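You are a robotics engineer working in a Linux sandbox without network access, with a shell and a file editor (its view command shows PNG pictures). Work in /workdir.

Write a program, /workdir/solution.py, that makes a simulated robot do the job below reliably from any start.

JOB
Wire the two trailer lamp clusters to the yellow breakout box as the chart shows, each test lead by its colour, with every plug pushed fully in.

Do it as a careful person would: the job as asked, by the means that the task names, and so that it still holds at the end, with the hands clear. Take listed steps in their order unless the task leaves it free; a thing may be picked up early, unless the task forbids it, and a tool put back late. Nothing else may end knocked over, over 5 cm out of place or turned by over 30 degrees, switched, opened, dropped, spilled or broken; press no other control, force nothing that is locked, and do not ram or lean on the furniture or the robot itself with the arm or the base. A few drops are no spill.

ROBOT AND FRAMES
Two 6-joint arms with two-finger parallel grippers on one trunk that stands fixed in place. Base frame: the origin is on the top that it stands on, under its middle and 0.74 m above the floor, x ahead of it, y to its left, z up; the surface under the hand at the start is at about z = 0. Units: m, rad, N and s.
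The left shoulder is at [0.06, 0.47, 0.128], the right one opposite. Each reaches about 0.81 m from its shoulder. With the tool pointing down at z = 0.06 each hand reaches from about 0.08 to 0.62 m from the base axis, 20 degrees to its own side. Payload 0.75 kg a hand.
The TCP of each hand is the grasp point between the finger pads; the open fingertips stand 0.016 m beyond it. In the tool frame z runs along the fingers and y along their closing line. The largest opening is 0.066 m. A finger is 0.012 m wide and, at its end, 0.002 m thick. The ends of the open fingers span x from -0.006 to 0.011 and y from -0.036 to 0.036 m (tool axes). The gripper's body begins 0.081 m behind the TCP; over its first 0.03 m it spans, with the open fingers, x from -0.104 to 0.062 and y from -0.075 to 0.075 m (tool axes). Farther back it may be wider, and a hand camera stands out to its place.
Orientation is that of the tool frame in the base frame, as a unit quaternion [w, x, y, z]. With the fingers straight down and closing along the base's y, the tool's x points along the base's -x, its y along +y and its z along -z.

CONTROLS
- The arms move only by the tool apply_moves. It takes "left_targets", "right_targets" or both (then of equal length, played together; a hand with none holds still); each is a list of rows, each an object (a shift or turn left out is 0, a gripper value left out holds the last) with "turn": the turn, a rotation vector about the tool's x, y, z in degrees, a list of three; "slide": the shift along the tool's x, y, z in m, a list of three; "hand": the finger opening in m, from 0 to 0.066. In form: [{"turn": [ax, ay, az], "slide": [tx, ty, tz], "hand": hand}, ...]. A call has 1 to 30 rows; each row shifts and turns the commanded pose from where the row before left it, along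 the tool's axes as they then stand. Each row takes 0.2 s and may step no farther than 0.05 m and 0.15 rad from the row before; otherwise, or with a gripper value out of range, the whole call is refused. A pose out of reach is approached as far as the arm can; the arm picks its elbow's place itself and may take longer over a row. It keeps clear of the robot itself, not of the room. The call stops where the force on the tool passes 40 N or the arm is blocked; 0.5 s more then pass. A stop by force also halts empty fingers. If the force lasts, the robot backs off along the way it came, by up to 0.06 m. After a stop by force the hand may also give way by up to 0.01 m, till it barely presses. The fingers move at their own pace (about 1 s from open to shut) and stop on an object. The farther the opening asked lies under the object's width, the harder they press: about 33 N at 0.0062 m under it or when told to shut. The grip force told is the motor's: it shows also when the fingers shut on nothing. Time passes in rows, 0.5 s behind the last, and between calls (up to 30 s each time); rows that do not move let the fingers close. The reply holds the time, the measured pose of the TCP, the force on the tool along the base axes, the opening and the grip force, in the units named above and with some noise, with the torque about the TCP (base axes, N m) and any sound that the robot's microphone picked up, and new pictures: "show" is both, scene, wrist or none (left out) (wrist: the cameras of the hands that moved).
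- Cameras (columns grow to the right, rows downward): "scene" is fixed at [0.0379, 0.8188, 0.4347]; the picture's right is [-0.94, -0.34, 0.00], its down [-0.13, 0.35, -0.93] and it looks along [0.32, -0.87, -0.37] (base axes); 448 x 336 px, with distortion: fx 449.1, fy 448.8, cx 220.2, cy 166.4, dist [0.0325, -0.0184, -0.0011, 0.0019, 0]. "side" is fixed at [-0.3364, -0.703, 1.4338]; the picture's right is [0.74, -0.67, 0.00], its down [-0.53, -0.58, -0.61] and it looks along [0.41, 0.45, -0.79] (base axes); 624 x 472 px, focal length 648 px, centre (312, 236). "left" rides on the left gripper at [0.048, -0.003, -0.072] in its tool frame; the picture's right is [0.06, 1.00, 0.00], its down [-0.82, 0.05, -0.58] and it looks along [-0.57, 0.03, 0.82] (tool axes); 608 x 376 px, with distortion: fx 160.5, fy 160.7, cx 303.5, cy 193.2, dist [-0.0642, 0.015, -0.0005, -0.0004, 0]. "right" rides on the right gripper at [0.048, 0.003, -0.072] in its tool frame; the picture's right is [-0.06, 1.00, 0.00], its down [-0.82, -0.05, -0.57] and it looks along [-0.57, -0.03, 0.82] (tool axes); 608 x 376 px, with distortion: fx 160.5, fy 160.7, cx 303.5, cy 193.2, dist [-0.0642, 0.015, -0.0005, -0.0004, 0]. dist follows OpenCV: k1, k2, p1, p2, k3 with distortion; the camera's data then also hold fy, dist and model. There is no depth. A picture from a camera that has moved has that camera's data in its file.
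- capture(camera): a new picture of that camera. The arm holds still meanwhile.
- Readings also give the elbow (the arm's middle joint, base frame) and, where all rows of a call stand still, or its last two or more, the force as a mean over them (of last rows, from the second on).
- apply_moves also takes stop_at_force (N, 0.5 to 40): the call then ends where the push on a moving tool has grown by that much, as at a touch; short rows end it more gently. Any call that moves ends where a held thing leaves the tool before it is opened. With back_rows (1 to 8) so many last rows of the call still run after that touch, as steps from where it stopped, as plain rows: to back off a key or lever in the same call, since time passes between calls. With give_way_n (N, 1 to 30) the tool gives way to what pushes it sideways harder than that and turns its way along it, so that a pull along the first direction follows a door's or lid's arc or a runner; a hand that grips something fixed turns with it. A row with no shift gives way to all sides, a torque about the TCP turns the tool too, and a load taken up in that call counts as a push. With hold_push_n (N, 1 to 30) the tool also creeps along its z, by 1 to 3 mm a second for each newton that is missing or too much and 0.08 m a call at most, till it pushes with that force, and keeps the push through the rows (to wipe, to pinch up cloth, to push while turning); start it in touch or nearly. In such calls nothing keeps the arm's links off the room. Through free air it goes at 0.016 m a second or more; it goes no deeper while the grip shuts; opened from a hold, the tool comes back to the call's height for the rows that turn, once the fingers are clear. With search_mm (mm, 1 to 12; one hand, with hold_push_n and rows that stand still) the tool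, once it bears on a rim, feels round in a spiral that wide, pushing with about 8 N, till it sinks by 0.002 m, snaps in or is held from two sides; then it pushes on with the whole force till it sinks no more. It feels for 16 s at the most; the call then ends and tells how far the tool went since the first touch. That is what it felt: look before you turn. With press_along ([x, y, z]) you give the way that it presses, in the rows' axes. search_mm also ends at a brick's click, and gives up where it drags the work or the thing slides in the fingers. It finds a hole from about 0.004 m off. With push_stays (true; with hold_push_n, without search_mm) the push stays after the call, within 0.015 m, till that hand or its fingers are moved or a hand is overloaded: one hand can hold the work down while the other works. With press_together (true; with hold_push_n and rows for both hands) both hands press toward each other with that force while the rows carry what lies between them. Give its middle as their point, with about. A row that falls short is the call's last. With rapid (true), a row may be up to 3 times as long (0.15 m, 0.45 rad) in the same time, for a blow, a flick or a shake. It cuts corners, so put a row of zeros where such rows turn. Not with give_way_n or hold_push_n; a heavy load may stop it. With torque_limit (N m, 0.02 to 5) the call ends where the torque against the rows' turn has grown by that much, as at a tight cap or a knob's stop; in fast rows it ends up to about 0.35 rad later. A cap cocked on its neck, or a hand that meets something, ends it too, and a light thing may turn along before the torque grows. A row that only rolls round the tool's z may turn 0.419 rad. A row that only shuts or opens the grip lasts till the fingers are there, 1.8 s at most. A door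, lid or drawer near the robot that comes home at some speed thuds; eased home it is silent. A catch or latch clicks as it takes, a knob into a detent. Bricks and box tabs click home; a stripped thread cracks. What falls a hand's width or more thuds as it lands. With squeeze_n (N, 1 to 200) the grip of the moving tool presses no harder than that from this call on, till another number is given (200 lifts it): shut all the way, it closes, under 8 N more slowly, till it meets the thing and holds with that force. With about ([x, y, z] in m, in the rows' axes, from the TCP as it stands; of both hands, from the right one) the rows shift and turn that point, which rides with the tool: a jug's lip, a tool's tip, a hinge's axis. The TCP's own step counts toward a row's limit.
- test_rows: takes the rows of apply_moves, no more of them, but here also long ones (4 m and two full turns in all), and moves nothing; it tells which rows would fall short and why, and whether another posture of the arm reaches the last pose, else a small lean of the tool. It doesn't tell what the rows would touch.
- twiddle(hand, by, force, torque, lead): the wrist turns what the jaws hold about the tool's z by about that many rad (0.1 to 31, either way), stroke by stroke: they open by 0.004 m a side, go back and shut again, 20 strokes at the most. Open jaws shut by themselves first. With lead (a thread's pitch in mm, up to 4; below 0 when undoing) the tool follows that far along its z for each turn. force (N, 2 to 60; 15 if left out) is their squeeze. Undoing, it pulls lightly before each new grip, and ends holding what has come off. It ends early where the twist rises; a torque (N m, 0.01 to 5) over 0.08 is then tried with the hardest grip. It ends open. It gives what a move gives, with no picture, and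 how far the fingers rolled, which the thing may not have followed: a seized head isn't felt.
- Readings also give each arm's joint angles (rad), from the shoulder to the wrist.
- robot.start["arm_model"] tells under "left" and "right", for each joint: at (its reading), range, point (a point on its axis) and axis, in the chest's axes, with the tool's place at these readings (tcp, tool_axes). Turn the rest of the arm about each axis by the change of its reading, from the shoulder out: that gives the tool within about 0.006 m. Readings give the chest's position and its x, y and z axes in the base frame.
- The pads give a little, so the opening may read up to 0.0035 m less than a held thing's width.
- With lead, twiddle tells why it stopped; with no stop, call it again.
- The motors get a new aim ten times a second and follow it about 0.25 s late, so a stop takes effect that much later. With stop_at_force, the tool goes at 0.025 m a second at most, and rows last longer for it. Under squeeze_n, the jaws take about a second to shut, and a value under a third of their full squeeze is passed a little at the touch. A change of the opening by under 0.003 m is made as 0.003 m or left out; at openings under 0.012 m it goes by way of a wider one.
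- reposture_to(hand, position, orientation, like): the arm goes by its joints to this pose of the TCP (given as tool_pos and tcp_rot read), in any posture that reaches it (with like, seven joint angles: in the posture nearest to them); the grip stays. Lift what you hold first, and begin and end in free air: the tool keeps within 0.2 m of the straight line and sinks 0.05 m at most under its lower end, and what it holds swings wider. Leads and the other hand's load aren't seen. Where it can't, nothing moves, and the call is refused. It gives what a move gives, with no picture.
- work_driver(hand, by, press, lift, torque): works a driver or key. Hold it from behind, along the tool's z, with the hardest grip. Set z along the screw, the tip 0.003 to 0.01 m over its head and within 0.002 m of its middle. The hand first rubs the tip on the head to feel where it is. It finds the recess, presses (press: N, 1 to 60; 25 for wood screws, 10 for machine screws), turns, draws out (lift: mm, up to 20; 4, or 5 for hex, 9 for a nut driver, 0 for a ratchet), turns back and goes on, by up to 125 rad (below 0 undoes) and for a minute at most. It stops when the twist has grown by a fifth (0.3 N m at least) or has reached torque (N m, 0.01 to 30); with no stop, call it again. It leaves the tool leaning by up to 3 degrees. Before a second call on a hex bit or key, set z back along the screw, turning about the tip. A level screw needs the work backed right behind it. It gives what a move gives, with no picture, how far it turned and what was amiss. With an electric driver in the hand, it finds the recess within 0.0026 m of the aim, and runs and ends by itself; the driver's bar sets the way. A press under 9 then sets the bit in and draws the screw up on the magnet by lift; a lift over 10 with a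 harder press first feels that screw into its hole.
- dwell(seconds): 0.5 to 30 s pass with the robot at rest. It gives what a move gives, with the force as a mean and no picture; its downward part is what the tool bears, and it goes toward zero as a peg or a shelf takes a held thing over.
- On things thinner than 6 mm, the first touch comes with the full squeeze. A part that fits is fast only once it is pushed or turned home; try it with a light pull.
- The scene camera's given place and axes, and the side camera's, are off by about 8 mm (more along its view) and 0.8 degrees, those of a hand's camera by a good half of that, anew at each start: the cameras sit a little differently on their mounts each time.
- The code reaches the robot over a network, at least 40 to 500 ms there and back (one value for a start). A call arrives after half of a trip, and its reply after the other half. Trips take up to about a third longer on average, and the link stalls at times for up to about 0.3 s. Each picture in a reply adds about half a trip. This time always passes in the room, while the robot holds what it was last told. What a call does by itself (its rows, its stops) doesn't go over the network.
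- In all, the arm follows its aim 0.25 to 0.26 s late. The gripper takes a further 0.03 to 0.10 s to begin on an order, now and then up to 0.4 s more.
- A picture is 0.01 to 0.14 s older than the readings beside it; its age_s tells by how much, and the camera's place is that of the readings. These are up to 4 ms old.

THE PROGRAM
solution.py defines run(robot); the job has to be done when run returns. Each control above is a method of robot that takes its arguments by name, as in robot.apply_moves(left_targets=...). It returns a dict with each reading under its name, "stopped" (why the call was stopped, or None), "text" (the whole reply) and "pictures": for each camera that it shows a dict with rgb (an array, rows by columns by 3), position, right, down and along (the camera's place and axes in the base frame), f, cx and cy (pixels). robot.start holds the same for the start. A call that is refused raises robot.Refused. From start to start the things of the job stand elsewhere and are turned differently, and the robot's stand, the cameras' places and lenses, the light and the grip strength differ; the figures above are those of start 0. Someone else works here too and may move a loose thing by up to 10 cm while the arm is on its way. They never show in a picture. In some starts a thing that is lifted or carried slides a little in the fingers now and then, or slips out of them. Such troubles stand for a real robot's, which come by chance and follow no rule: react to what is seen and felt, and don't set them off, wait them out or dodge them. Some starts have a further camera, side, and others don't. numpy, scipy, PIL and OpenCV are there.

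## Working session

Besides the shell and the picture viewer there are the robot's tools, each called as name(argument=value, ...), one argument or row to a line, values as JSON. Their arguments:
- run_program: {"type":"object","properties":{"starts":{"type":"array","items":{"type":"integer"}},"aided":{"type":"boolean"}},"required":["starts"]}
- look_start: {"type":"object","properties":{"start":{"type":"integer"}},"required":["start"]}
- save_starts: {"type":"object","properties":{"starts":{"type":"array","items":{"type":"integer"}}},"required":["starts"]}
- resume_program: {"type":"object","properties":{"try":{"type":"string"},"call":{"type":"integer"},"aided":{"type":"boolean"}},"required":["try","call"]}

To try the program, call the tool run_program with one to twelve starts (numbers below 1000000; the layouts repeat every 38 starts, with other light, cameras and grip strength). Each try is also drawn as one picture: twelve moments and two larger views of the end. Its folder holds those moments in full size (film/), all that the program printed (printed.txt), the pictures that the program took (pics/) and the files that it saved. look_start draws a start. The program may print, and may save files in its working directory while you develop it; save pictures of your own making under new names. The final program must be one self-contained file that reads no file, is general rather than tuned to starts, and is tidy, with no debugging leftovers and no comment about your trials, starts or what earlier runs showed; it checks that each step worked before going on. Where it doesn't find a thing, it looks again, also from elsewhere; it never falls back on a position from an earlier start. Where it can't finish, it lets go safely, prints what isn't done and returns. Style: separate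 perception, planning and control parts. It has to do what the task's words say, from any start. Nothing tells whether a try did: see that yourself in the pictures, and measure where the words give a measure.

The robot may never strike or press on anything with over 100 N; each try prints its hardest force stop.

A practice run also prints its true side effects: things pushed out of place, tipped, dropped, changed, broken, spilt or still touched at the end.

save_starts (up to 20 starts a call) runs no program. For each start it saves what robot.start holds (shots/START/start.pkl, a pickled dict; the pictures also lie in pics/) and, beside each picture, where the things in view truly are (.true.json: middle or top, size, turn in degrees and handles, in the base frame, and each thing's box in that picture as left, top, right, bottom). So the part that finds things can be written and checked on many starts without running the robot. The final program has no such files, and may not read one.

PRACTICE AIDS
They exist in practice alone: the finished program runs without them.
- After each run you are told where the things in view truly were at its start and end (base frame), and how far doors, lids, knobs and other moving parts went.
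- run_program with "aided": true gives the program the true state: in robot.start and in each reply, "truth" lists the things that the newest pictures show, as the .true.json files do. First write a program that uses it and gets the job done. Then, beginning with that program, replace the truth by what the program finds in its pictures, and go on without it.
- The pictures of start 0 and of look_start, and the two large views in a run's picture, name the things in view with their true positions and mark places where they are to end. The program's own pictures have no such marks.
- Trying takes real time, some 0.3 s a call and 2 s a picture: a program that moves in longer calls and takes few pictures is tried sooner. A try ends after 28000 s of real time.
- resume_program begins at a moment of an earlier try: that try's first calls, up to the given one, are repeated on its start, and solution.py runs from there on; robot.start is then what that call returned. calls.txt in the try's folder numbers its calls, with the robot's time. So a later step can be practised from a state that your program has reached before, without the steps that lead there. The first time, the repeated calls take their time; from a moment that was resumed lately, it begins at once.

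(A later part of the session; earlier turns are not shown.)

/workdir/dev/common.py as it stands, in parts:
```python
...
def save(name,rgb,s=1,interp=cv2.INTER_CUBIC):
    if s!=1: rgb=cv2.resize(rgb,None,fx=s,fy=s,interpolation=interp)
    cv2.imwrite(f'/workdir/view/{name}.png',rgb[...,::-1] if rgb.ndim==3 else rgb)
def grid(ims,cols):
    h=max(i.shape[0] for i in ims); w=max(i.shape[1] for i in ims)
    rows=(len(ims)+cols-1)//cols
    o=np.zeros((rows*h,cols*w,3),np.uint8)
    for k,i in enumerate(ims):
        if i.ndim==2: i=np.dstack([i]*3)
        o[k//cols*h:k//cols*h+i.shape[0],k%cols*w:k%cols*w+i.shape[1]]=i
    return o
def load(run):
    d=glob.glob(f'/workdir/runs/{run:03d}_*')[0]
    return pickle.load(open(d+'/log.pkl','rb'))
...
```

```bash
cd /workdir; ls; ls dev runs; cat dev/p0.py
```

```text
dev
pics
runs
shots
solution.py
start0
view
dev:
D.pkl
D3.pkl
S.pkl
base.py
cam.py
common.py
ctl.py
e1.py
e10.py
e11.py
e2.py
e2h.py
e3.py
e4.py
e5.py
e6.py
e7.py
e8.py
e9.py
faces.py
fing.pkl
fing0.py
fing1.pkl
fing1.py
fing2.py
fit0.pkl
fit0.py
fit1.py
fit2.py
k.py
kin.py
lag.py
mk.py
p0.py
p1.py
src
stiff.py
t1.py
t2.py
t3.py

runs:
003_start0
004_start0
005_start0
006_start0
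007_start0
007_start1
007_start14
007_start32
008_start0
009_start0
010_start0
011_start0
012_start0
013_start2
013_start20
013_start27
013_start33
013_start5
013_start9
import numpy as np, cv2
from scipy.optimize import least_squares
from scipy.spatial.transform import Rotation as Rot
MM=1e-3
def turn(v): return cv2.Rodrigues(np.asarray(v,float))[0]
def pose(R=np.eye(3),p=(0,0,0)):
    T=np.eye(4); T[:3,:3]=R; T[:3,3]=p; return T
def shift(x): return pose(turn(x[3:6]),x[:3])
def inv(T): return pose(T[:3,:3].T,-T[:3,:3].T@T[:3,3])
def apply(T,P): return np.asarray(P)@T[:3,:3].T+T[:3,3]
def flat(x,y,yaw,z=0.): return pose(turn([0,0,yaw]),[x,y,z])
def sample(im,uv):
    uv=np.asarray(uv,np.float32); return cv2.remap(im,uv[...,0],uv[...,1],cv2.INTER_LINEAR)
class Lens:
    def __init__(s,p):
        s.f=np.array([p['f'],p.get('fy',p['f'])]); s.c=np.array([p['cx'],p['cy']]); s.d=np.array(p.get('dist',[0]*5),float)
        s.K=np.array([[s.f[0],0,s.c[0]],[0,s.f[1],s.c[1]],[0,0,1]])
    def project(s,Q):
        z=np.maximum(Q[...,2],1e-3); x=Q[...,0]/z; y=Q[...,1]/z
        k1,k2,p1,p2,k3=s.d; r=np.minimum(x*x+y*y,9); g=1+r*(k1+r*(k2+r*k3))
        return np.stack([x*g+2*p1*x*y+p2*(r+2*x*x),y*g+p1*(r+2*y*y)+2*p2*x*y],-1)*s.f+s.c
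    def ray(s,uv):
        n=cv2.undistortPointsIter(np.asarray(uv,float).reshape(-1,1,2),s.K,s.d,None,None,(3,30,1e-9)).reshape(-1,2)
        return np.c_[n,np.ones(len(n))]
FINGER=np.array([[-27.6,7.7,-60],[0.2,0,16],[9.9,0,16],[9.9,2.1,16],[21.1,26.2,-40]])*MM
def finger(side,w): return (FINGER+[0,w/2,0])*[1,side,1]
def finger_outline(lens,mount,w):
    P=[];N=[]; T=inv(mount)
    for side in(1,-1):
        Q=apply(T,finger(side,w))
        for a,b,t in ((0,1,np.linspace(0.05,0.93,16)),(1,2,np.linspace(.3,.7,4)),(3,4,np.linspace(0.08,0.75,14))):
            X=Q[a]+t[:,None]*(Q[b]-Q[a]); u=lens.project(X); d=lens.project(X+(Q[b]-Q[a])*.01)-u
            P.append(u); N.append(side*d[:,::-1]*[1,-1]/np.linalg.norm(d,axis=1)[:,None])
    return np.vstack(P),np.vstack(N)
def fit_mount(lens,mount,shots):
    shots=[(w,rgb.max(2).astype(np.float32)) for w,rgb in shots]
    def contrast(d):
        P,N=finger_outline(lens,mount@pose(p=d),shots[0][0])
        v=sample(shots[0][1],np.stack([P+3*N,P-3*N])); return np.mean(v[0]-v[1])
    g=np.stack(np.meshgrid(np.arange(-12,13,2),np.arange(-12,13,2),np.arange(-25,26,5)),-1).reshape(-1,3)*MM
    x=np.r_[max(g,key=contrast),0,0,0]
    for reach in(7,5,3.5):
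        t=np.arange(-reach,reach+.01,.25); E=[]
        for w,im in shots:
            P,N=finger_outline(lens,mount@shift(x),w); I=sample(im,P[:,None]+N[:,None]*t[:,None])
            lo=np.median(I[:,:4],1)[:,None]; hi=np.median(I[:,-4:],1)[:,None]
            off=t[-1]+.125-np.clip((I-lo)/(hi-lo+1e-3),0,1).sum(1)*.25; E.append((w,P+N*off[:,None],(hi-lo)[:,0]>60))
        def res(x):
            out=[]
            for w,e,ok in E:
                P,N=finger_outline(lens,mount@shift(x),w); out.append(((e-P)*N).sum(1)[ok]/0.3)
            return np.concatenate(out+[x[:3]/0.01,x[3:]/0.01])
        fit=least_squares(res,x,x_scale=0.01,loss='cauchy'); x=fit.x
    return mount@shift(x),np.mean(abs(fit.fun)<2)*len(fit.fun)/(68*len(shots)+6)
def clear_mask(lens,mount,w,shape):
    m=np.full(shape,1,np.uint8); T=inv(mount)
    for side in(1,-1):
        Q=apply(T,finger(side,w))
        t=np.linspace(0,1,8)[:,None]
        P=np.vstack([lens.project(Q[0]+t*(Q[1]-Q[0])),lens.project(Q[2:3]),lens.project(Q[3]+0.85*t*(Q[4]-Q[3]))])
        out=np.sign(P[-1,0]-P[8,0]); up=np.sign(P[0,1]-P[8,1]); edge=lens.c[0]+out*400
        knee=lens.project(Q[3]+0.85*(Q[4]-Q[3]))
        P=np.vstack([P,[knee[0]+out*30,knee[1]-up*8],[edge,knee[1]-up*20],[edge,lens.c[1]+up*300],[P[0,0],lens.c[1]+up*300]])
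        cv2.fillPoly(m,[np.round(P*16).astype(np.int32)],0,shift=4)
    return cv2.erode(m,np.ones((3,3)))
def read_pose(r,h): return pose(Rot.from_quat(np.roll(r[h+'_tcp_rot'],-1)).as_matrix(),r[h+'_tool_pos'])
def cam_pose(p): return pose(Rot.from_matrix(np.array([p['right'],p['down'],p['along']]).T).as_matrix(),p['position'])
```

```bash
cd /workdir/dev; cat faces.py p1.py t1.py t3.py
```

```text
import numpy as np, cv2
RES=4
def pixel(u,z): return np.stack([(np.asarray(u)+125)*RES-.5,(140-np.asarray(z))*RES-.5],-1)
def rect(im,u,z,w,h,col):
    a=pixel(u-w/2,z+h/2)+.5; b=pixel(u+w/2,z-h/2)-.5; cv2.rectangle(im,tuple(np.round(a).astype(int)),tuple(np.round(b).astype(int)),col,-1)
def disc(im,u,z,d,col): cv2.circle(im,tuple(np.round(pixel(u,z)*16).astype(int)),int(d/2*RES*16),col,-1,shift=4)
def text(im,s,u,z,w,h,col):
    ink=np.zeros((120,70*len(s)),np.uint8); cv2.putText(ink,s,(10,90),cv2.FONT_HERSHEY_SIMPLEX,3,255,13)
    x,y,a,b=cv2.boundingRect(ink); ink=cv2.resize(ink[y:y+b,x:x+a],(round(w*RES),round(h*RES)),interpolation=cv2.INTER_AREA)[...,None]/255
    x,y=np.round(pixel(u-w/2,z+h/2)+.5).astype(int); part=im[y:y+ink.shape[0],x:x+ink.shape[1]]; part+=(np.array(col)-part)*ink
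TEXT={'TURN':(27,7.3),'STOP':(27,7.5),'TAIL':(26,9),'FOG':(26,9),'58L':(22,9),'L':(6.5,9),'54G':(24,9),'54':(15,9),'R':(7.5,9),'58R':(24,9)}
class Face:
    def __init__(s,name,labels,caption=None):
        s.name=name; s.labels=labels; lamp=caption is not None
        s.width,s.top,pitch=(145,66,46) if lamp else (212,70,34)
        im=np.full((150*RES,250*RES,3),(150,120,85),np.float32)
        rect(im,0,(126 if lamp else 72)/2+3,s.width,(126 if lamp else 72)-6,(25,22,20) if lamp else (190,145,20))
        s.sockets={}; s.patches={}
        for k,l in enumerate(labels):
            u=(k-(len(labels)-1)/2)*pitch; s.sockets[l]=u
            rect(im,u,54,32 if lamp else 30,13 if lamp else 12.5,(215,200,185)); text(im,l,u,54,*TEXT[l],(25,22,20))
            for d,col in((15,(165,130,90)),(9,(45,38,30)),(4.4,(10,10,10))): disc(im,u,36,d,col)
            s.patches['t'+l]=(u,54,38 if lamp else 33,18); s.patches['o'+l]=(u,36,20,19)
        if lamp:
            text(im,caption,0,14,90 if 'RIGHT' in caption else 82,10,(190,180,170)); s.patches['c0']=(-24,14,44,14); s.patches['c1']=(24,14,44,14)
        s.picture=im
FACES={'left':Face('left',['TURN','TAIL','FOG'],'LEFT LAMPS'),'box':Face('box',['58L','L','54G','54','R','58R']),'right':Face('right',['STOP','TAIL','TURN'],'RIGHT LAMPS')}
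from p0 import *
import faces as FG
class View:
    def __init__(s,rgb,lens,T,mask): s.rgb=rgb; s.lens=lens; s.T=T; s.mask=mask; s.img=rgb.astype(np.float32)
    def project(s,P): return s.lens.project(apply(inv(s.T),P))
def on_face(u,z): 
    u,z=np.broadcast_arrays(u,z); return np.stack([0*u,-u,z],-1)*MM
def ncc(im,ok,tm,least=0.5):
    """masked, per-channel zero-mean correlation"""
    ok=ok.astype(np.float32); one=np.ones(tm.shape[:2],np.float32); C=lambda a,b:cv2.matchTemplate(np.ascontiguousarray(a),np.ascontiguousarray(b),cv2.TM_CCORR)
    n=np.maximum(C(ok,one),1); num=0; va=0; vb=0
    for c in range(im.shape[2]):
        a=(im[...,c]-im[...,c].mean())*ok; b=tm[...,c]-tm[...,c].mean()
        sa=C(a,one); sb=C(ok,b); num=num+C(a,b)-sa*sb/n; va=va+C(a*a,one)-sa*sa/n; vb=vb+C(ok,b*b)-sb*sb/n
    share=n/one.size
    return np.where(share>=least,num/np.sqrt(np.maximum(va,n)*np.maximum(vb,n)),-1),share
def peak(S):
    i,j=np.unravel_index(S.argmax(),S.shape)
    if not(0<i<S.shape[0]-1 and 0<j<S.shape[1]-1) or S[i-1:i+2,j-1:j+2].min()<=-1: return None
    f=lambda a,b,c:0.5*(a-c)/min(a-2*b+c,-1e-9)
    return j+f(*S[i,j-1:j+2]),i+f(*S[i-1:i+2,j]),S[i,j]
def template(face,us,zs,blur):
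    im=cv2.GaussianBlur(face.picture,(0,0),blur[0]*FG.RES,sigmaY=blur[1]*FG.RES)
    U,Z=np.meshgrid(us,zs); return sample(im,FG.pixel(U,Z))
def search(view,face,ys=(-0.45,0.55),rolls=(-6,-3,0,3,6),dz=30):
    res=2.; zs=np.arange(face.top,4,-res); us=np.arange(-face.width/2-4,face.width/2+4.1,res); tm=template(face,us,zs,(1.5,1.5))
    best=(-1,)
    U,Z=np.meshgrid(np.arange(-ys[1],-ys[0],res*MM)/MM,np.arange(face.top+dz,4-dz,-res)); G=on_face(U,Z)
    for roll in rolls:
        T=view.T.copy(); T[:3,:3]=turn([np.radians(roll),0,0])@T[:3,:3]
        for yaw in np.radians([-12,0,12]):
            for x in np.arange(0.36,0.60,0.0125):
                F=flat(x,0,0)@flat(0,T[1,3],yaw)@flat(0,-T[1,3],0)
                uv=view.lens.project(apply(inv(T)@F,G)); S,share=ncc(sample(view.img,uv),sample(view.mask,uv)>0,tm,0.6)
                S=S*share**0.3; i,j=np.unravel_index(S.argmax(),S.shape)
                if S[i,j]>best[0]: best=(S[i,j],inv(T)@F@pose(p=on_face(U[0,j]-us[0],Z[i,0]-zs[0])),roll,np.degrees(yaw),x,Z[i,0]-zs[0])
    return best
def track(view,face,C,reach,least=0.6):
    """C: face in camera frame -> list of (name, point on face, pixel, score)"""
    out=[]
    for name,(u,z,w,h) in face.patches.items():
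        P=on_face(np.array([u,u+1,u]),np.array([z,z,z+1])); Q=apply(C,P)
        if Q[0,2]<0.04: continue
        p=view.lens.project(Q)
        if not(5<p[0,0]<view.mask.shape[1]-5 and 5<p[0,1]<view.mask.shape[0]-5): continue
        J=np.linalg.inv((p[1:]-p[0]).T); foot=np.linalg.norm(J,axis=1)
        if foot.max()>(2.2 if name[0]=='o' else 3.2): continue
        res=max(0.4,0.5*foot.min()); k=int(reach/res)+1; a,b=int(w/2/res),int(h/2/res)
        tm=template(face,u+res*np.arange(-a,a+1),z-res*np.arange(-b,b+1),0.9*foot)
        uv=view.lens.project(apply(C,on_face(*np.meshgrid(u+res*np.arange(-a-k,a+k+1),z-res*np.arange(-b-k,b+k+1)))))
        S,share=ncc(sample(view.img,uv),sample(view.mask,uv)>0,tm,0.7); pk=peak(S)
        if pk and pk[2]>least: out.append((name,P[0],view.lens.project(apply(C,on_face(u+(pk[0]-k)*res,z-(pk[1]-k)*res))),pk[2]))
    return out
from common import *
from p1 import *
import time
D=pickle.load(open('D.pkl','rb')); S={}
def mkview(d,v): return View(v['rgb'],d['lens'],v['read']@d['mount'],clear_mask(d['lens'],d['mount'],v['w'],v['rgb'].shape[:2]))
if __name__=='__main__':
  ims=[]
  for k in [(s,h) for s in (2,5,9,20,27,33) for h in('left','right')]:
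    d=D[k]; v=mkview(d,d['views'][4]); im=cv2.resize(v.rgb,None,fx=2,fy=2); t=time.time()
    for n in ('box',k[1]):
        b=search(v,FG.FACES[n],{'box':(-0.2,0.35),'left':(0.1,0.55),'right':(-0.35,0.1)}[n]); S[k,n]=b; o=track(v,FG.FACES[n],b[1],8)
        print(k,n,round(b[0],2),np.round(b[2:],3),(v.T@b[1])[:3,3].round(3),' '.join(f'{x[0]}:{x[3]:.2f}' for x in o),round(time.time()-t,1))
        for x in o: cv2.circle(im,tuple(np.round(x[2]*2+.5).astype(int)),2,(0,255,255),-1)
    ims.append(im[::-1,::-1][330:530,250:1000])
  save('a',grid(ims,2)); pickle.dump(S,open('S.pkl','wb'))
from t1 import *
np.set_printoptions(precision=2,suppress=True,linewidth=220)
SIG=np.r_[[.03]*6,[.004]*3,[.015]*3,.003,.01,.01]; NP=len(SIG)
def basis(d,v):
    p,R,J=d['kin'].fk(v['q']); T=v['read']; p=T[:3,3]; R=T[:3,:3]
    B=np.zeros((6,NP)); B[:,:6]=J; B[:3,6:9]=R; B[3:,9:12]=R; B[2,12]=1
    pw=p-0.12*R[:,2]; tau=np.array([ (J[:3,j]+np.cross(J[3:,j],pw-p))[2] for j in range(6)])
    for k,j in enumerate((1,2)): B[:,13+k]=J[:,j]*tau[j]/0.4
    return B
def tool(v,e):
    x=v['B']@e; T=v['read'].copy(); T[:3,:3]=turn(x[3:])@T[:3,:3]; T[:3,3]+=x[:3]; return T
H=('left','right'); U=('left','box','right')
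def pack(s):
    O=[(hi,v,U.index(n),a) for hi,h in enumerate(H) for v in D[s,h]['views'] for n,o in v.get('obs',{}).items() for a in o]
    return dict(h=np.array([o[0] for o in O]),B=np.array([o[1]['B'] for o in O]),T=np.array([o[1]['read'] for o in O]),u=np.array([o[2] for o in O]),P=np.array([o[3][1] for o in O]),uv=np.array([o[3][2] for o in O]),M=np.array([D[s,H[o[0]]]['mount'] for o in O]),name=[o[3][0] for o in O],lens=D[s,'left']['lens'])
def reproj(O,e,F,P=None):
    P=O['P'] if P is None else P; f=F[O['u']]; c,s=np.cos(f[:,2]),np.sin(f[:,2])
    W=np.c_[f[:,0]+c*P[:,0]-s*P[:,1],f[:,1]+s*P[:,0]+c*P[:,1],P[:,2]]
    x=np.einsum('nij,nj->ni',O['B'],e[O['h']]); W=Rot.from_rotvec(-x[:,3:]).apply(W-O['T'][:,:3,3]-x[:,:3])
    W=np.einsum('nji,nj->ni',O['T'][:,:3,:3],W); W=np.einsum('nji,nj->ni',O['M'][:,:3,:3],W-O['M'][:,:3,3])
    return O['lens'].project(W)-O['uv']
def ba(O,e,F):
    f=least_squares(lambda x:np.r_[reproj(O,x[:2*NP].reshape(2,-1)*SIG,x[2*NP:].reshape(3,3)).ravel()/0.4,x[:2*NP],(x[2*NP:]-F.ravel())/0.3],np.r_[(e/SIG).ravel(),F.ravel()],loss='soft_l1',x_scale='jac',max_nfev=30)
    return f.x[:2*NP].reshape(2,-1)*SIG,f.x[2*NP:].reshape(3,3)
if __name__=='__main__':
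  out={}
  for s in (0,1,14,2,5,9,20,27,33):
    F=np.zeros((3,3)); e=np.zeros((2,NP))
    for h in H:
      d=D[s,h]
      for v in d['views']: v['B']=basis(d,v)
      for n in('box',h):
        if s in(0,1,14):
            ty={'box':0.05,'left':0.3,'right':-0.15}[n]+(0.06 if s==14 else 0)
            v=min([v for v in d['views'] if 0.11<v['read'][2,3]<0.15],key=lambda v:abs(v['read'][1,3]-ty))
        else: v=d['views'][4]
        V=mkview(d,v); b=search(V,FG.FACES[n],{'box':(-0.2,0.35),'left':(0.1,0.55),'right':(-0.35,0.1)}[n],dz=40)
        v.setdefault('obs',{})[n]=track(V,FG.FACES[n],b[1],8); T=V.T@b[1]; F[U.index(n)]=[T[0,3],T[1,3],0]
    e,F=ba(pack(s),e,F)
    for reach,least in((14,0.8),(8,.75),(4,.75)):
      for hi,h in enumerate(H):
        d=D[s,h]
        for v in d['views']:
            V=mkview(d,v); T=inv(tool(v,e[hi])@d['mount']); v['obs']={}
            if v['w']<0.06: continue
            for ui,n in enumerate(U):
                o=track(V,FG.FACES[n],T@flat(*F[ui]),reach,least)
                if len(o)>=3: v['obs'][n]=o
      O=pack(s); e,F=ba(O,e,F)
    r=reproj(O,e,F); out[s]=(O,e,F)
    print(s,len(r),'rms %.2f'%np.sqrt(np.mean(np.minimum(r**2,4))),(F*[1e3,1e3,57.3]).round(1).tolist()); print(e*np.r_[[57.3]*6,[1e3]*3,[57.3]*3,1e3,57.3,57.3],flush=True)
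  pickle.dump((D,out),open('D3.pkl','wb'))
```

```bash
cd /workdir/dev; cat common.py base.py kin.py e10.py e11.py
```

```text
import pickle, json, numpy as np, cv2, glob, os
def start(i): return pickle.load(open(f'/workdir/shots/{i}/start.pkl','rb'))
def truth(i):
    out={}
    L=[]
    for f in glob.glob(f'/workdir/shots/{i}/pics/*.true.json'):
        for t in json.load(open(f))['things']:
            k=(t['name'],tuple(t['centre']) if 'centre' in t else None)
            if k not in out: out[k]=t
    return list(out.values())
def save(name,rgb,s=1,interp=cv2.INTER_CUBIC):
    if s!=1: rgb=cv2.resize(rgb,None,fx=s,fy=s,interpolation=interp)
    cv2.imwrite(f'/workdir/view/{name}.png',rgb[...,::-1] if rgb.ndim==3 else rgb)
def grid(ims,cols):
    h=max(i.shape[0] for i in ims); w=max(i.shape[1] for i in ims)
    rows=(len(ims)+cols-1)//cols
    o=np.zeros((rows*h,cols*w,3),np.uint8)
    for k,i in enumerate(ims):
        if i.ndim==2: i=np.dstack([i]*3)
        o[k//cols*h:k//cols*h+i.shape[0],k%cols*w:k%cols*w+i.shape[1]]=i
    return o
def load(run):
    d=glob.glob(f'/workdir/runs/{run:03d}_*')[0]
    return pickle.load(open(d+'/log.pkl','rb'))
def crop(L,i,c,x0,y0,w,h,s):
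    im=L[i][2]['pictures'][c]['rgb']
    if c in('left','right'): im=im[::-1,::-1]
    im=cv2.resize(im[y0:y0+h,x0:x0+w],None,fx=s,fy=s,interpolation=cv2.INTER_CUBIC); cv2.putText(im,f'{i}{c}',(5,20),0,0.7,(255,0,255),2); return im
import numpy as np, cv2, pickle, time, os
from scipy.spatial.transform import Rotation as Rot
LOG=[]
def qR(q): return Rot.from_quat([q[1],q[2],q[3],q[0]]).as_matrix()
def toolR(pitch,yaw=0.):
    R0=np.array([[-1,0,0],[0,1,0],[0,0,-1.]])
    return Rot.from_euler('z',yaw,degrees=True).as_matrix()@Rot.from_euler('y',-pitch,degrees=True).as_matrix()@R0
class Rig:
    def __init__(s,robot):
        s.r=robot; s.last=robot.start; LOG.append(('start',None,robot.start))
        s.cmd={h:s.pose(h) for h in ('left','right')}
    def pose(s,h): return np.array(s.last[h+'_tool_pos']),qR(s.last[h+'_tcp_rot'])
    def call(s,name,**kw):
        t=time.time(); r=getattr(s.r,name)(**kw)
        if 'left_tool_pos' in r: s.last=r
        LOG.append((name,kw,r,{h:(c[0].copy(),c[1].copy()) for h,c in s.cmd.items()},time.time()-t)); return r
    def rows(s,h,p,R,n,hand=None):
        p0,R0=s.cmd[h]; rv=Rot.from_matrix(R0.T@R).as_rotvec()/n; out=[]; Rc=R0
        for i in range(n):
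            row={'turn':list(map(float,np.degrees(rv))),'slide':list(map(float,Rc.T@(p-p0)/n))}
            if hand is not None: row['hand']=hand
            out.append(row); Rc=Rc@Rot.from_rotvec(rv).as_matrix()
        return out
    def go(s,goals,step=0.03,hand=None,rest=1,**kw):
        n=1
        for h,(p,R) in goals.items():
            p0,R0=s.cmd[h]
            n=max(n,int(np.ceil(np.linalg.norm(np.array(p)-p0)/step)),int(np.ceil(Rot.from_matrix(R0.T@R).magnitude()/0.12)))
        a={h+'_targets':s.rows(h,np.array(p),R,n,hand)+[{}]*rest for h,(p,R) in goals.items()}
        for h,(p,R) in goals.items(): s.cmd[h]=(np.array(p,float),R)
        r=s.call('apply_moves',**a,**kw)
        for h in goals:
            p,R=s.pose(h)
            print(len(LOG)-1,h,'t',r['time_s'],'cmd',s.cmd[h][0].round(4),'err mm',((p-s.cmd[h][0])*1e3).round(1),'deg',Rot.from_matrix(R@s.cmd[h][1].T).as_rotvec(degrees=True).round(1),'F',r[h+'_force'],'w',r[h+'_gripper_width'],r['stopped'],'real %.1f'%LOG[-1][4])
        return r
def dump(): pickle.dump(LOG,open('log.pkl','wb'))
import numpy as np
from scipy.spatial.transform import Rotation as Rot
IDX=[0,1,3,4,5,6]
def qR(q): return Rot.from_quat([q[1],q[2],q[3],q[0]]).as_matrix()
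class Kin:
    def __init__(s,st,h):
        m=st['arm_model'][h]; c=np.array(st['chest position'])
        s.at=np.array(m['at'])[IDX]; s.pt=np.array(m['point'])[IDX]+c; ax=np.array(m['axis'])[IDX]; s.ax=ax/np.linalg.norm(ax,axis=1)[:,None]
        s.tcp=np.array(m['tcp'])+c; s.R=Rot.from_matrix(np.array(m['tool_axes']).T).as_matrix()
    def fk(s,q):
        R=np.eye(3); t=np.zeros(3); A=[];P=[]
        for a,p,d in zip(s.ax,s.pt,q-s.at):
            A.append(R@a); P.append(R@p+t)
            Q=Rot.from_rotvec(a*d).as_matrix()
            t=t+R@(p-Q@p); R=R@Q
        p=R@s.tcp+t; A=np.array(A); P=np.array(P)
        return p,R@s.R,np.vstack([np.cross(A,p-P).T,A.T])
    def ik(s,p,R,q):
        for _ in range(20):
            p0,R0,J=s.fk(q); e=np.r_[p-p0,Rot.from_matrix(R@R0.T).as_rotvec()]
            q=q+np.linalg.solve(J,e)
        return q
STIFF=np.array([75,250,300,75,150,50.])
def run(robot):
    np.set_printoptions(suppress=True,linewidth=200,precision=1)
    g=Rig(robot); h='right'
    import builtins; pr=builtins.print; globals()['print']=lambda *a:None
    K=Kin(pickle.load(open('/workdir/shots/0/start.pkl','rb')),h)
    RE=Rot.from_rotvec([1.7,0.4,-4.2],degrees=True).as_matrix()
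    R0=RE.T@toolR(20,-3); g.cmd[h]=(np.array([0.4269,-0.1498,0.0483]),R0)
    T0=np.array([0.440,-0.1520,0.0487]); d=np.array([1,-0.045,0]); dr=np.array([1,-0.045,-0.15])
    try:
      for off in ((0,0),(0,2),(0,3),(0,-2),(0,-3),(2,0),(3,0),(-2,0),(-3,0),(2,2),(-2,-2),(0,4),(4,0),(-4,0),(0,-4)):
        T=T0+np.r_[0,off]*1e-3
        g.go({h:(T-dr*0.032,R0)},rest=0); g.go({h:(T-dr*0.02,R0)},rest=0); M=[]
        for s in (0.012,0.007,0.004,0.001):
            t=T-dr*s; p=g.pose(h)[0]
            g.go({h:(g.cmd[h][0]+t-p,R0)},rest=0); M.append((g.pose(h)[0]-t)*1e3)
        p,R=g.pose(h); lag=g.cmd[h][0]-p
        J=K.fk(np.array(g.last[h+'_joint angles'])[IDX])[2]; C=J@np.diag(1/STIFF)@J.T@np.r_[d,np.cross(d*0.025+[0,0,-0.01],d)]
        pr(off,'misses',*M); M=[(p-T0)*1e3]
        for F,a in ((0,0.002),(1.5,0),(3,0),(5,0),(7,0)):
            s=(g.pose(h)[0]-p)@d
            g.go({h:(p+lag+d*(s+a)+C[:3]*F,Rot.from_rotvec(C[3:]*F).as_matrix()@R0)},rest=0); M.append((g.pose(h)[0]-T0)*1e3)
            if M[-1][0]>5: break
        pr('      push',*M)
        g.go({h:(g.pose(h)[0]-d*0.012,R0)},rest=0)
    finally: dump()
def run(robot):
    g=Rig(robot)
    import builtins; pr=builtins.print; globals()['print']=lambda *a:None
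    def both(x,yl,yr,z,t,**k): g.go({'left':([x,yl,z],toolR(t)),'right':([x,yr,z],toolR(t))},step=0.04,show='wrist',**k)
    try:
        for h,s in (('left',1),('right',-1)):
            p=np.array([0.24,0.25*s,0.22]); R=toolR(0); q=Rot.from_matrix(R).as_quat(scalar_first=True)
            g.cmd[h]=(p,R); r=g.call('reposture_to',hand=h,position=list(map(float,p)),orientation=list(map(float,q)),like=robot.start[h+'_joint angles'])
            pr(r['time_s'],r[h+'_tool_pos'],r['stopped'])
        for w in (0.066,0.045,0.025):
            both(0.22,0.25,-0.2,0.12,-25,hand=w,rest=2)
        both(0.29,0.24,-0.2,0.15,40,hand=0.066)
        both(0.29,0.14,-0.10,0.15,40)
        both(0.33,0.14,-0.10,0.17,10)
        both(0.33,0.28,-0.2,0.17,10)
        both(0.32,0.36,0.02,0.07,30)
        both(0.32,0.27,-0.06,0.07,30)
        both(0.32,0.17,-0.14,0.07,30)
        both(0.32,0.07,-0.2,0.07,30)
        r=robot.test_rows(left_targets=[{'slide':[0,-0.3,0]}]); pr(r['text'][:300])
    finally: dump()
```

```bash
cd /workdir/dev; cat e9.py e7.py; ls ../shots | wc -l; ls ../runs/013_start2 ../runs/013_start2/pics
```

```text
STIFF=np.array([75,250,300,75,150,50.])
def run(robot):
    np.set_printoptions(suppress=True,linewidth=200,precision=4)
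    g=Rig(robot); h='right'
    K=Kin(pickle.load(open('/workdir/shots/0/start.pkl','rb')),h)
    RE=Rot.from_rotvec([1.7,0.4,-4.2],degrees=True).as_matrix()
    g.cmd[h]=pickle.load(open('/workdir/runs/009_start0/log.pkl','rb'))[20][3][h]
    R0=RE.T@toolR(35,-2.5); d=np.array([1,-0.045,0])
    def tr(): print('   ',[(t['centre'],t['yaw'],t['tilt']) for t in g.last.get('truth',[]) if t['name']=='blue plug' and t['centre'][2]>0.01],[l for l in g.last['text'].split('\n') if not l.startswith(('left','right','chest','time'))])
    try:
        p=g.pose(h)[0]
        g.go({h:(p+[-0.018,0.001,-0.001],R0)},show='wrist'); tr()
        g.go({h:(p+[-0.006,0.001,-0.003],R0)},show='wrist'); tr()
        g.go({h:g.cmd[h]},hand=0.0,rest=0,show='wrist'); tr()
        p,R=g.pose(h); lag=g.cmd[h][0]-p
        J=K.fk(np.array(g.last[h+'_joint angles'])[IDX])[2]; C=J@np.diag(1/STIFF)@J.T@np.r_[d,np.cross(d*0.025+[0,0,-0.01],d)]
        for F in (2,4,6,8,10,12,14,16,18):
            s=(g.pose(h)[0]-p)@d
            g.go({h:(p+lag+d*s+C[:3]*F,Rot.from_rotvec(C[3:]*F).as_matrix()@R0)},rest=0,show='wrist'); print('   F',F,'moved',(g.pose(h)[0]-p)*1e3); tr()
            if g.last['stopped']: break
        g.call('capture',camera='left')
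        s=(g.pose(h)[0]-p)@d
        g.go({h:(p+d*s,R0)},rest=0,show='wrist'); tr()
        g.go({h:g.cmd[h]},hand=0.03,show='wrist'); tr()
        g.go({h:([0.41,-0.16,0.09],toolR(20))},hand=0.066,show='wrist')
        g.go({h:([0.41,-0.20,0.07],toolR(10,45))},show='wrist');tr()
    finally: dump()
STIFF=np.array([75,250,300,75,150,50.])
import sys
def run(robot):
    np.set_printoptions(suppress=True,linewidth=200,precision=1)
    g=Rig(robot); h='right'
    K=Kin(pickle.load(open('/workdir/shots/0/start.pkl','rb')),h)
    RE=Rot.from_rotvec([1.7,0.4,-4.2],degrees=True).as_matrix()
    R0=RE.T@toolR(20,-3); g.cmd[h]=(np.array([0.4269,-0.1498,0.0483]),R0)
    def tr(): print('   ',[(t['centre'],t['yaw'],t['tilt']) for t in g.last.get('truth',[]) if t['name']=='blue plug' and t['centre'][2]>0.01],[l for l in g.last['text'].split('\n') if not l.startswith(('left','right','chest','time'))])
    T=np.array(TARGET); d=np.array([1,-0.05,0]); dr=np.array([1,-0.05,-0.2])
    try:
        g.go({h:(T-dr*0.025,R0)},rest=0)
        for s in (0.017,0.011,0.007,0.004,0.002,0.0):
            t=T-dr*s; p=g.pose(h)[0]
            g.go({h:(g.cmd[h][0]+t-p,R0)},rest=0,**({'show':'wrist'} if s<0.005 else {})); print('   miss',(g.pose(h)[0]-t)*1e3); tr()
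        p,R=g.pose(h); lag=g.cmd[h][0]-p
        J=K.fk(np.array(g.last[h+'_joint angles'])[IDX])[2]; C=J@np.diag(1/STIFF)@J.T@np.r_[d,np.cross(d*0.025+[0,0,-0.01],d)]
        print('C',C*1e3)
        for F in (1.5,3,5,7,9,12,15,18,21,24):
            s=(g.pose(h)[0]-p)@d
            g.go({h:(p+lag+d*s+C[:3]*F,Rot.from_rotvec(C[3:]*F).as_matrix()@R0)},rest=0,show='wrist'); print('   F',F,'moved',(g.pose(h)[0]-p)*1e3); tr()
            if g.last['stopped']: break
        g.call('capture',camera='left')
        s=(g.pose(h)[0]-p)@d
        g.go({h:(p+d*s,R0)},rest=0,show='wrist'); tr()
        g.go({h:g.cmd[h]},hand=0.024,show='wrist'); tr()
        g.go({h:(g.cmd[h][0]+[-0.03,0,0.03],g.cmd[h][1])},show='wrist'); tr()
        g.call('capture',camera='left')
    finally: dump()
38
../runs/013_start2:
calls.txt
film
film.png
log.pkl
pics
printed.txt
solution.py

../runs/013_start2/pics:
000_left.json
000_left.png
000_right.json
000_right.png
000_scene.json
000_scene.png
000_side.json
000_side.png
003_left.json
003_left.png
003_right.json
003_right.png
004_left.json
004_left.png
004_right.json
004_right.png
006_left.json
006_left.png
006_right.json
006_right.png
007_left.json
007_left.png
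007_right.json
007_right.png
008_left.json
008_left.png
008_right.json
008_right.png
010_left.json
010_left.png
010_right.json
010_right.png
011_left.json
011_left.png
011_right.json
011_right.png
012_left.json
012_left.png
012_right.json
012_right.png
014_left.json
014_left.png
014_right.json
014_right.png
015_left.json
015_left.png
015_right.json
015_right.png
016_left.json
016_left.png
016_right.json
016_right.png
```

View /workdir/start0/pics/000_side.png

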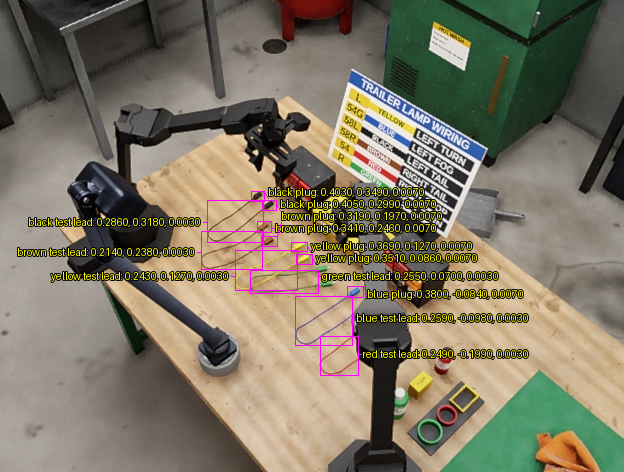

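```bash
cd /workdir/dev; cat > v1.py <<'E'
from common import *
D,out=pickle.load(open('D3.pkl','rb'))
ims=[]
for s in (2,9,20):
    for h in ('left','right'):
        d=D[s,h]; print(s,h,[ (v['read'][:3,3].round(2).tolist(),v['w']) for v in d['views']][:1], d['views'][0].keys())
        ims.append(d['views'][5]['rgb'][::-1,::-1])
save('a',grid(ims,2))
L=pickle.load(open('/workdir/runs/013_start2/log.pkl','rb'))
print(L[8][2].keys()); print(L[8][2]['truth'][:30]); print(L[8][2]['text'])
E
python v1.py
```

```text
2 left [([0.22, 0.25, 0.12], 0.0659)] dict_keys(['i', 'rgb', 'read', 'q', 'w', 'F', 'B', 'obs'])
2 right [([0.22, -0.2, 0.12], 0.0659)] dict_keys(['i', 'rgb', 'read', 'q', 'w', 'F', 'B', 'obs'])
9 left [([0.22, 0.25, 0.12], 0.066)] dict_keys(['i', 'rgb', 'read', 'q', 'w', 'F', 'B', 'obs'])
9 right [([0.22, -0.2, 0.12], 0.066)] dict_keys(['i', 'rgb', 'read', 'q', 'w', 'F', 'B', 'obs'])
20 left [([0.22, 0.25, 0.12], 0.066)] dict_keys(['i', 'rgb', 'read', 'q', 'w', 'F', 'B', 'obs'])
20 right [([0.22, -0.2, 0.12], 0.066)] dict_keys(['i', 'rgb', 'read', 'q', 'w', 'F', 'B', 'obs'])
dict_keys(['stopped', 'text', 'time_s', 'left_tool_pos', 'left_tcp_rot', 'left_force', 'left_torque', 'left_gripper_width', 'left_finger_force', 'left_joint angles', 'left_elbow', 'right_tool_pos', 'right_tcp_rot', 'right_force', 'right_torque', 'right_gripper_width', 'right_finger_force', 'right_joint angles', 'right_elbow', "left joints allow a turn about the tool's z of", "right joints allow a turn about the tool's z of", 'chest position', 'chest axes', 'truth', 'pictures'])
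[{'name': 'yellow test lead', 'centre': [0.221, 0.095, 0.003], 'corners': [[0.147, 0.113, 0.005], [0.146, 0.076, 0.004], [0.317, 0.07, 0.007], [0.315, 0.118, 0.007]], 'top_z': 0.007}, {'name': 'yellow plug', 'centre': [0.339, 0.119, 0.007], 'size': [0.013, 0.013, 0.052], 'yaw': -88.0, 'tilt': 90, 'foot_top_z': [0.0, 0.013]}, {'name': 'yellow plug', 'centre': [0.341, 0.07, 0.007], 'size': [0.013, 0.013, 0.052], 'yaw': -90.0, 'tilt': 90, 'foot_top_z': [0.0, 0.013]}, {'name': 'blue test lead', 'centre': [0.262, -0.089, 0.003], 'corners': [[0.185, -0.07, 0.002], [0.186, -0.11, 0.002], [0.357, -0.113, 0.007], [0.356, -0.063, 0.007]], 'top_z': 0.007}, {'name': 'blue plug', 'centre': [0.38, -0.063, 0.007], 'size': [0.013, 0.013, 0.052], 'yaw': -89.0, 'tilt': 90, 'foot_top_z': [0.0, 0.013]}, {'name': 'blue plug', 'centre': [0.381, -0.113, 0.007], 'size': [0.013, 0.013, 0.052], 'yaw': -89.0, 'tilt': 90, 'foot_top_z': [0.0, 0.013]}, {'name': 'black test lead', 'centre': [0.281, 0.248, 0.003], 'corners': [[0.209, 0.216, 0.002], [0.234, 0.187, 0.002], [0.372, 0.286, 0.007], [0.341, 0.325, 0.007]], 'top_z': 0.007}, {'name': 'black plug', 'centre': [0.36, 0.34, 0.007], 'size': [0.013, 0.013, 0.052], 'yaw': -52.0, 'tilt': 90, 'foot_top_z': [0.0, 0.013]}, {'name': 'black plug', 'centre': [0.39, 0.3, 0.007], 'size': [0.013, 0.013, 0.052], 'yaw': -52.0, 'tilt': 90, 'foot_top_z': [0.0, 0.013]}, {'name': 'brown test lead', 'centre': [0.215, 0.144, 0.003], 'corners': [[0.14, 0.124, 0.002], [0.158, 0.091, 0.002], [0.307, 0.171, 0.007], [0.289, 0.209, 0.007]], 'top_z': 0.007}, {'name': 'brown plug', 'centre': [0.31, 0.221, 0.007], 'size': [0.013, 0.013, 0.052], 'yaw': -61.0, 'tilt': 90, 'foot_top_z': [0.0, 0.013]}, {'name': 'brown plug', 'centre': [0.329, 0.181, 0.007], 'size': [0.013, 0.013,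 0.052], 'yaw': -65.0, 'tilt': 90, 'foot_top_z': [0.0, 0.013]}, {'name': 'red test lead', 'centre': [0.217, -0.172, 0.003], 'corners': [[0.138, -0.18, 0.002], [0.309, -0.206, 0.007], [0.313, -0.156, 0.007], [0.142, -0.144, 0.002]], 'top_z': 0.007}, {'name': 'red plug', 'centre': [0.337, -0.158, 0.007], 'size': [0.013, 0.013, 0.052], 'yaw': -95.0, 'tilt': 90, 'foot_top_z': [0.0, 0.013]}, {'name': 'red plug', 'centre': [0.333, -0.208, 0.007], 'size': [0.013, 0.013, 0.052], 'yaw': -95.0, 'tilt': 90, 'foot_top_z': [0.0, 0.013]}, {'name': 'green test lead', 'centre': [0.253, -0.01, 0.003], 'corners': [[0.176, 0.008, 0.002], [0.178, -0.03, 0.002], [0.348, -0.033, 0.007], [0.347, 0.017, 0.007]], 'top_z': 0.007}]
time_s: 14.9
left_tool_pos: [0.3283, 0.1429, 0.1636]
left_tcp_rot: [0.083, 0.0, 0.997, 0.006]
left_force: [-6.2, 10.0, -4.5]
left_torque: [-0.16, -0.23, -0.04]
left_gripper_width: 0.0659
left_finger_force: 0.1
left_joint angles: [0.949, 0.171, 0.0, 1.576, -0.145, 1.311, 0.981]
left_elbow: [0.1242, 0.3809, 0.413]
right_tool_pos: [0.329, -0.1022, 0.1625]
right_tcp_rot: [0.084, 0.0, 0.996, -0.006]
right_force: [-6.0, -10.3, -3.6]
right_torque: [0.25, -0.24, 0.03]
right_gripper_width: 0.0659
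right_finger_force: 0.1
right_joint angles: [1.004, 0.286, 0.0, 1.417, -0.15, 1.361, 1.028]
right_elbow: [0.136, -0.3511, 0.3989]
left joints allow a turn about the tool's z of: [4.014, -2.094]
right joints allow a turn about the tool's z of: [1.92, -4.014]
chest position: [0.0001, 0.0, 0.128]
chest axes: [[1.0, 0.0, 0.0], [0.0, 1.0, 0.0], [0.0, 0.0, 1.0]]
```

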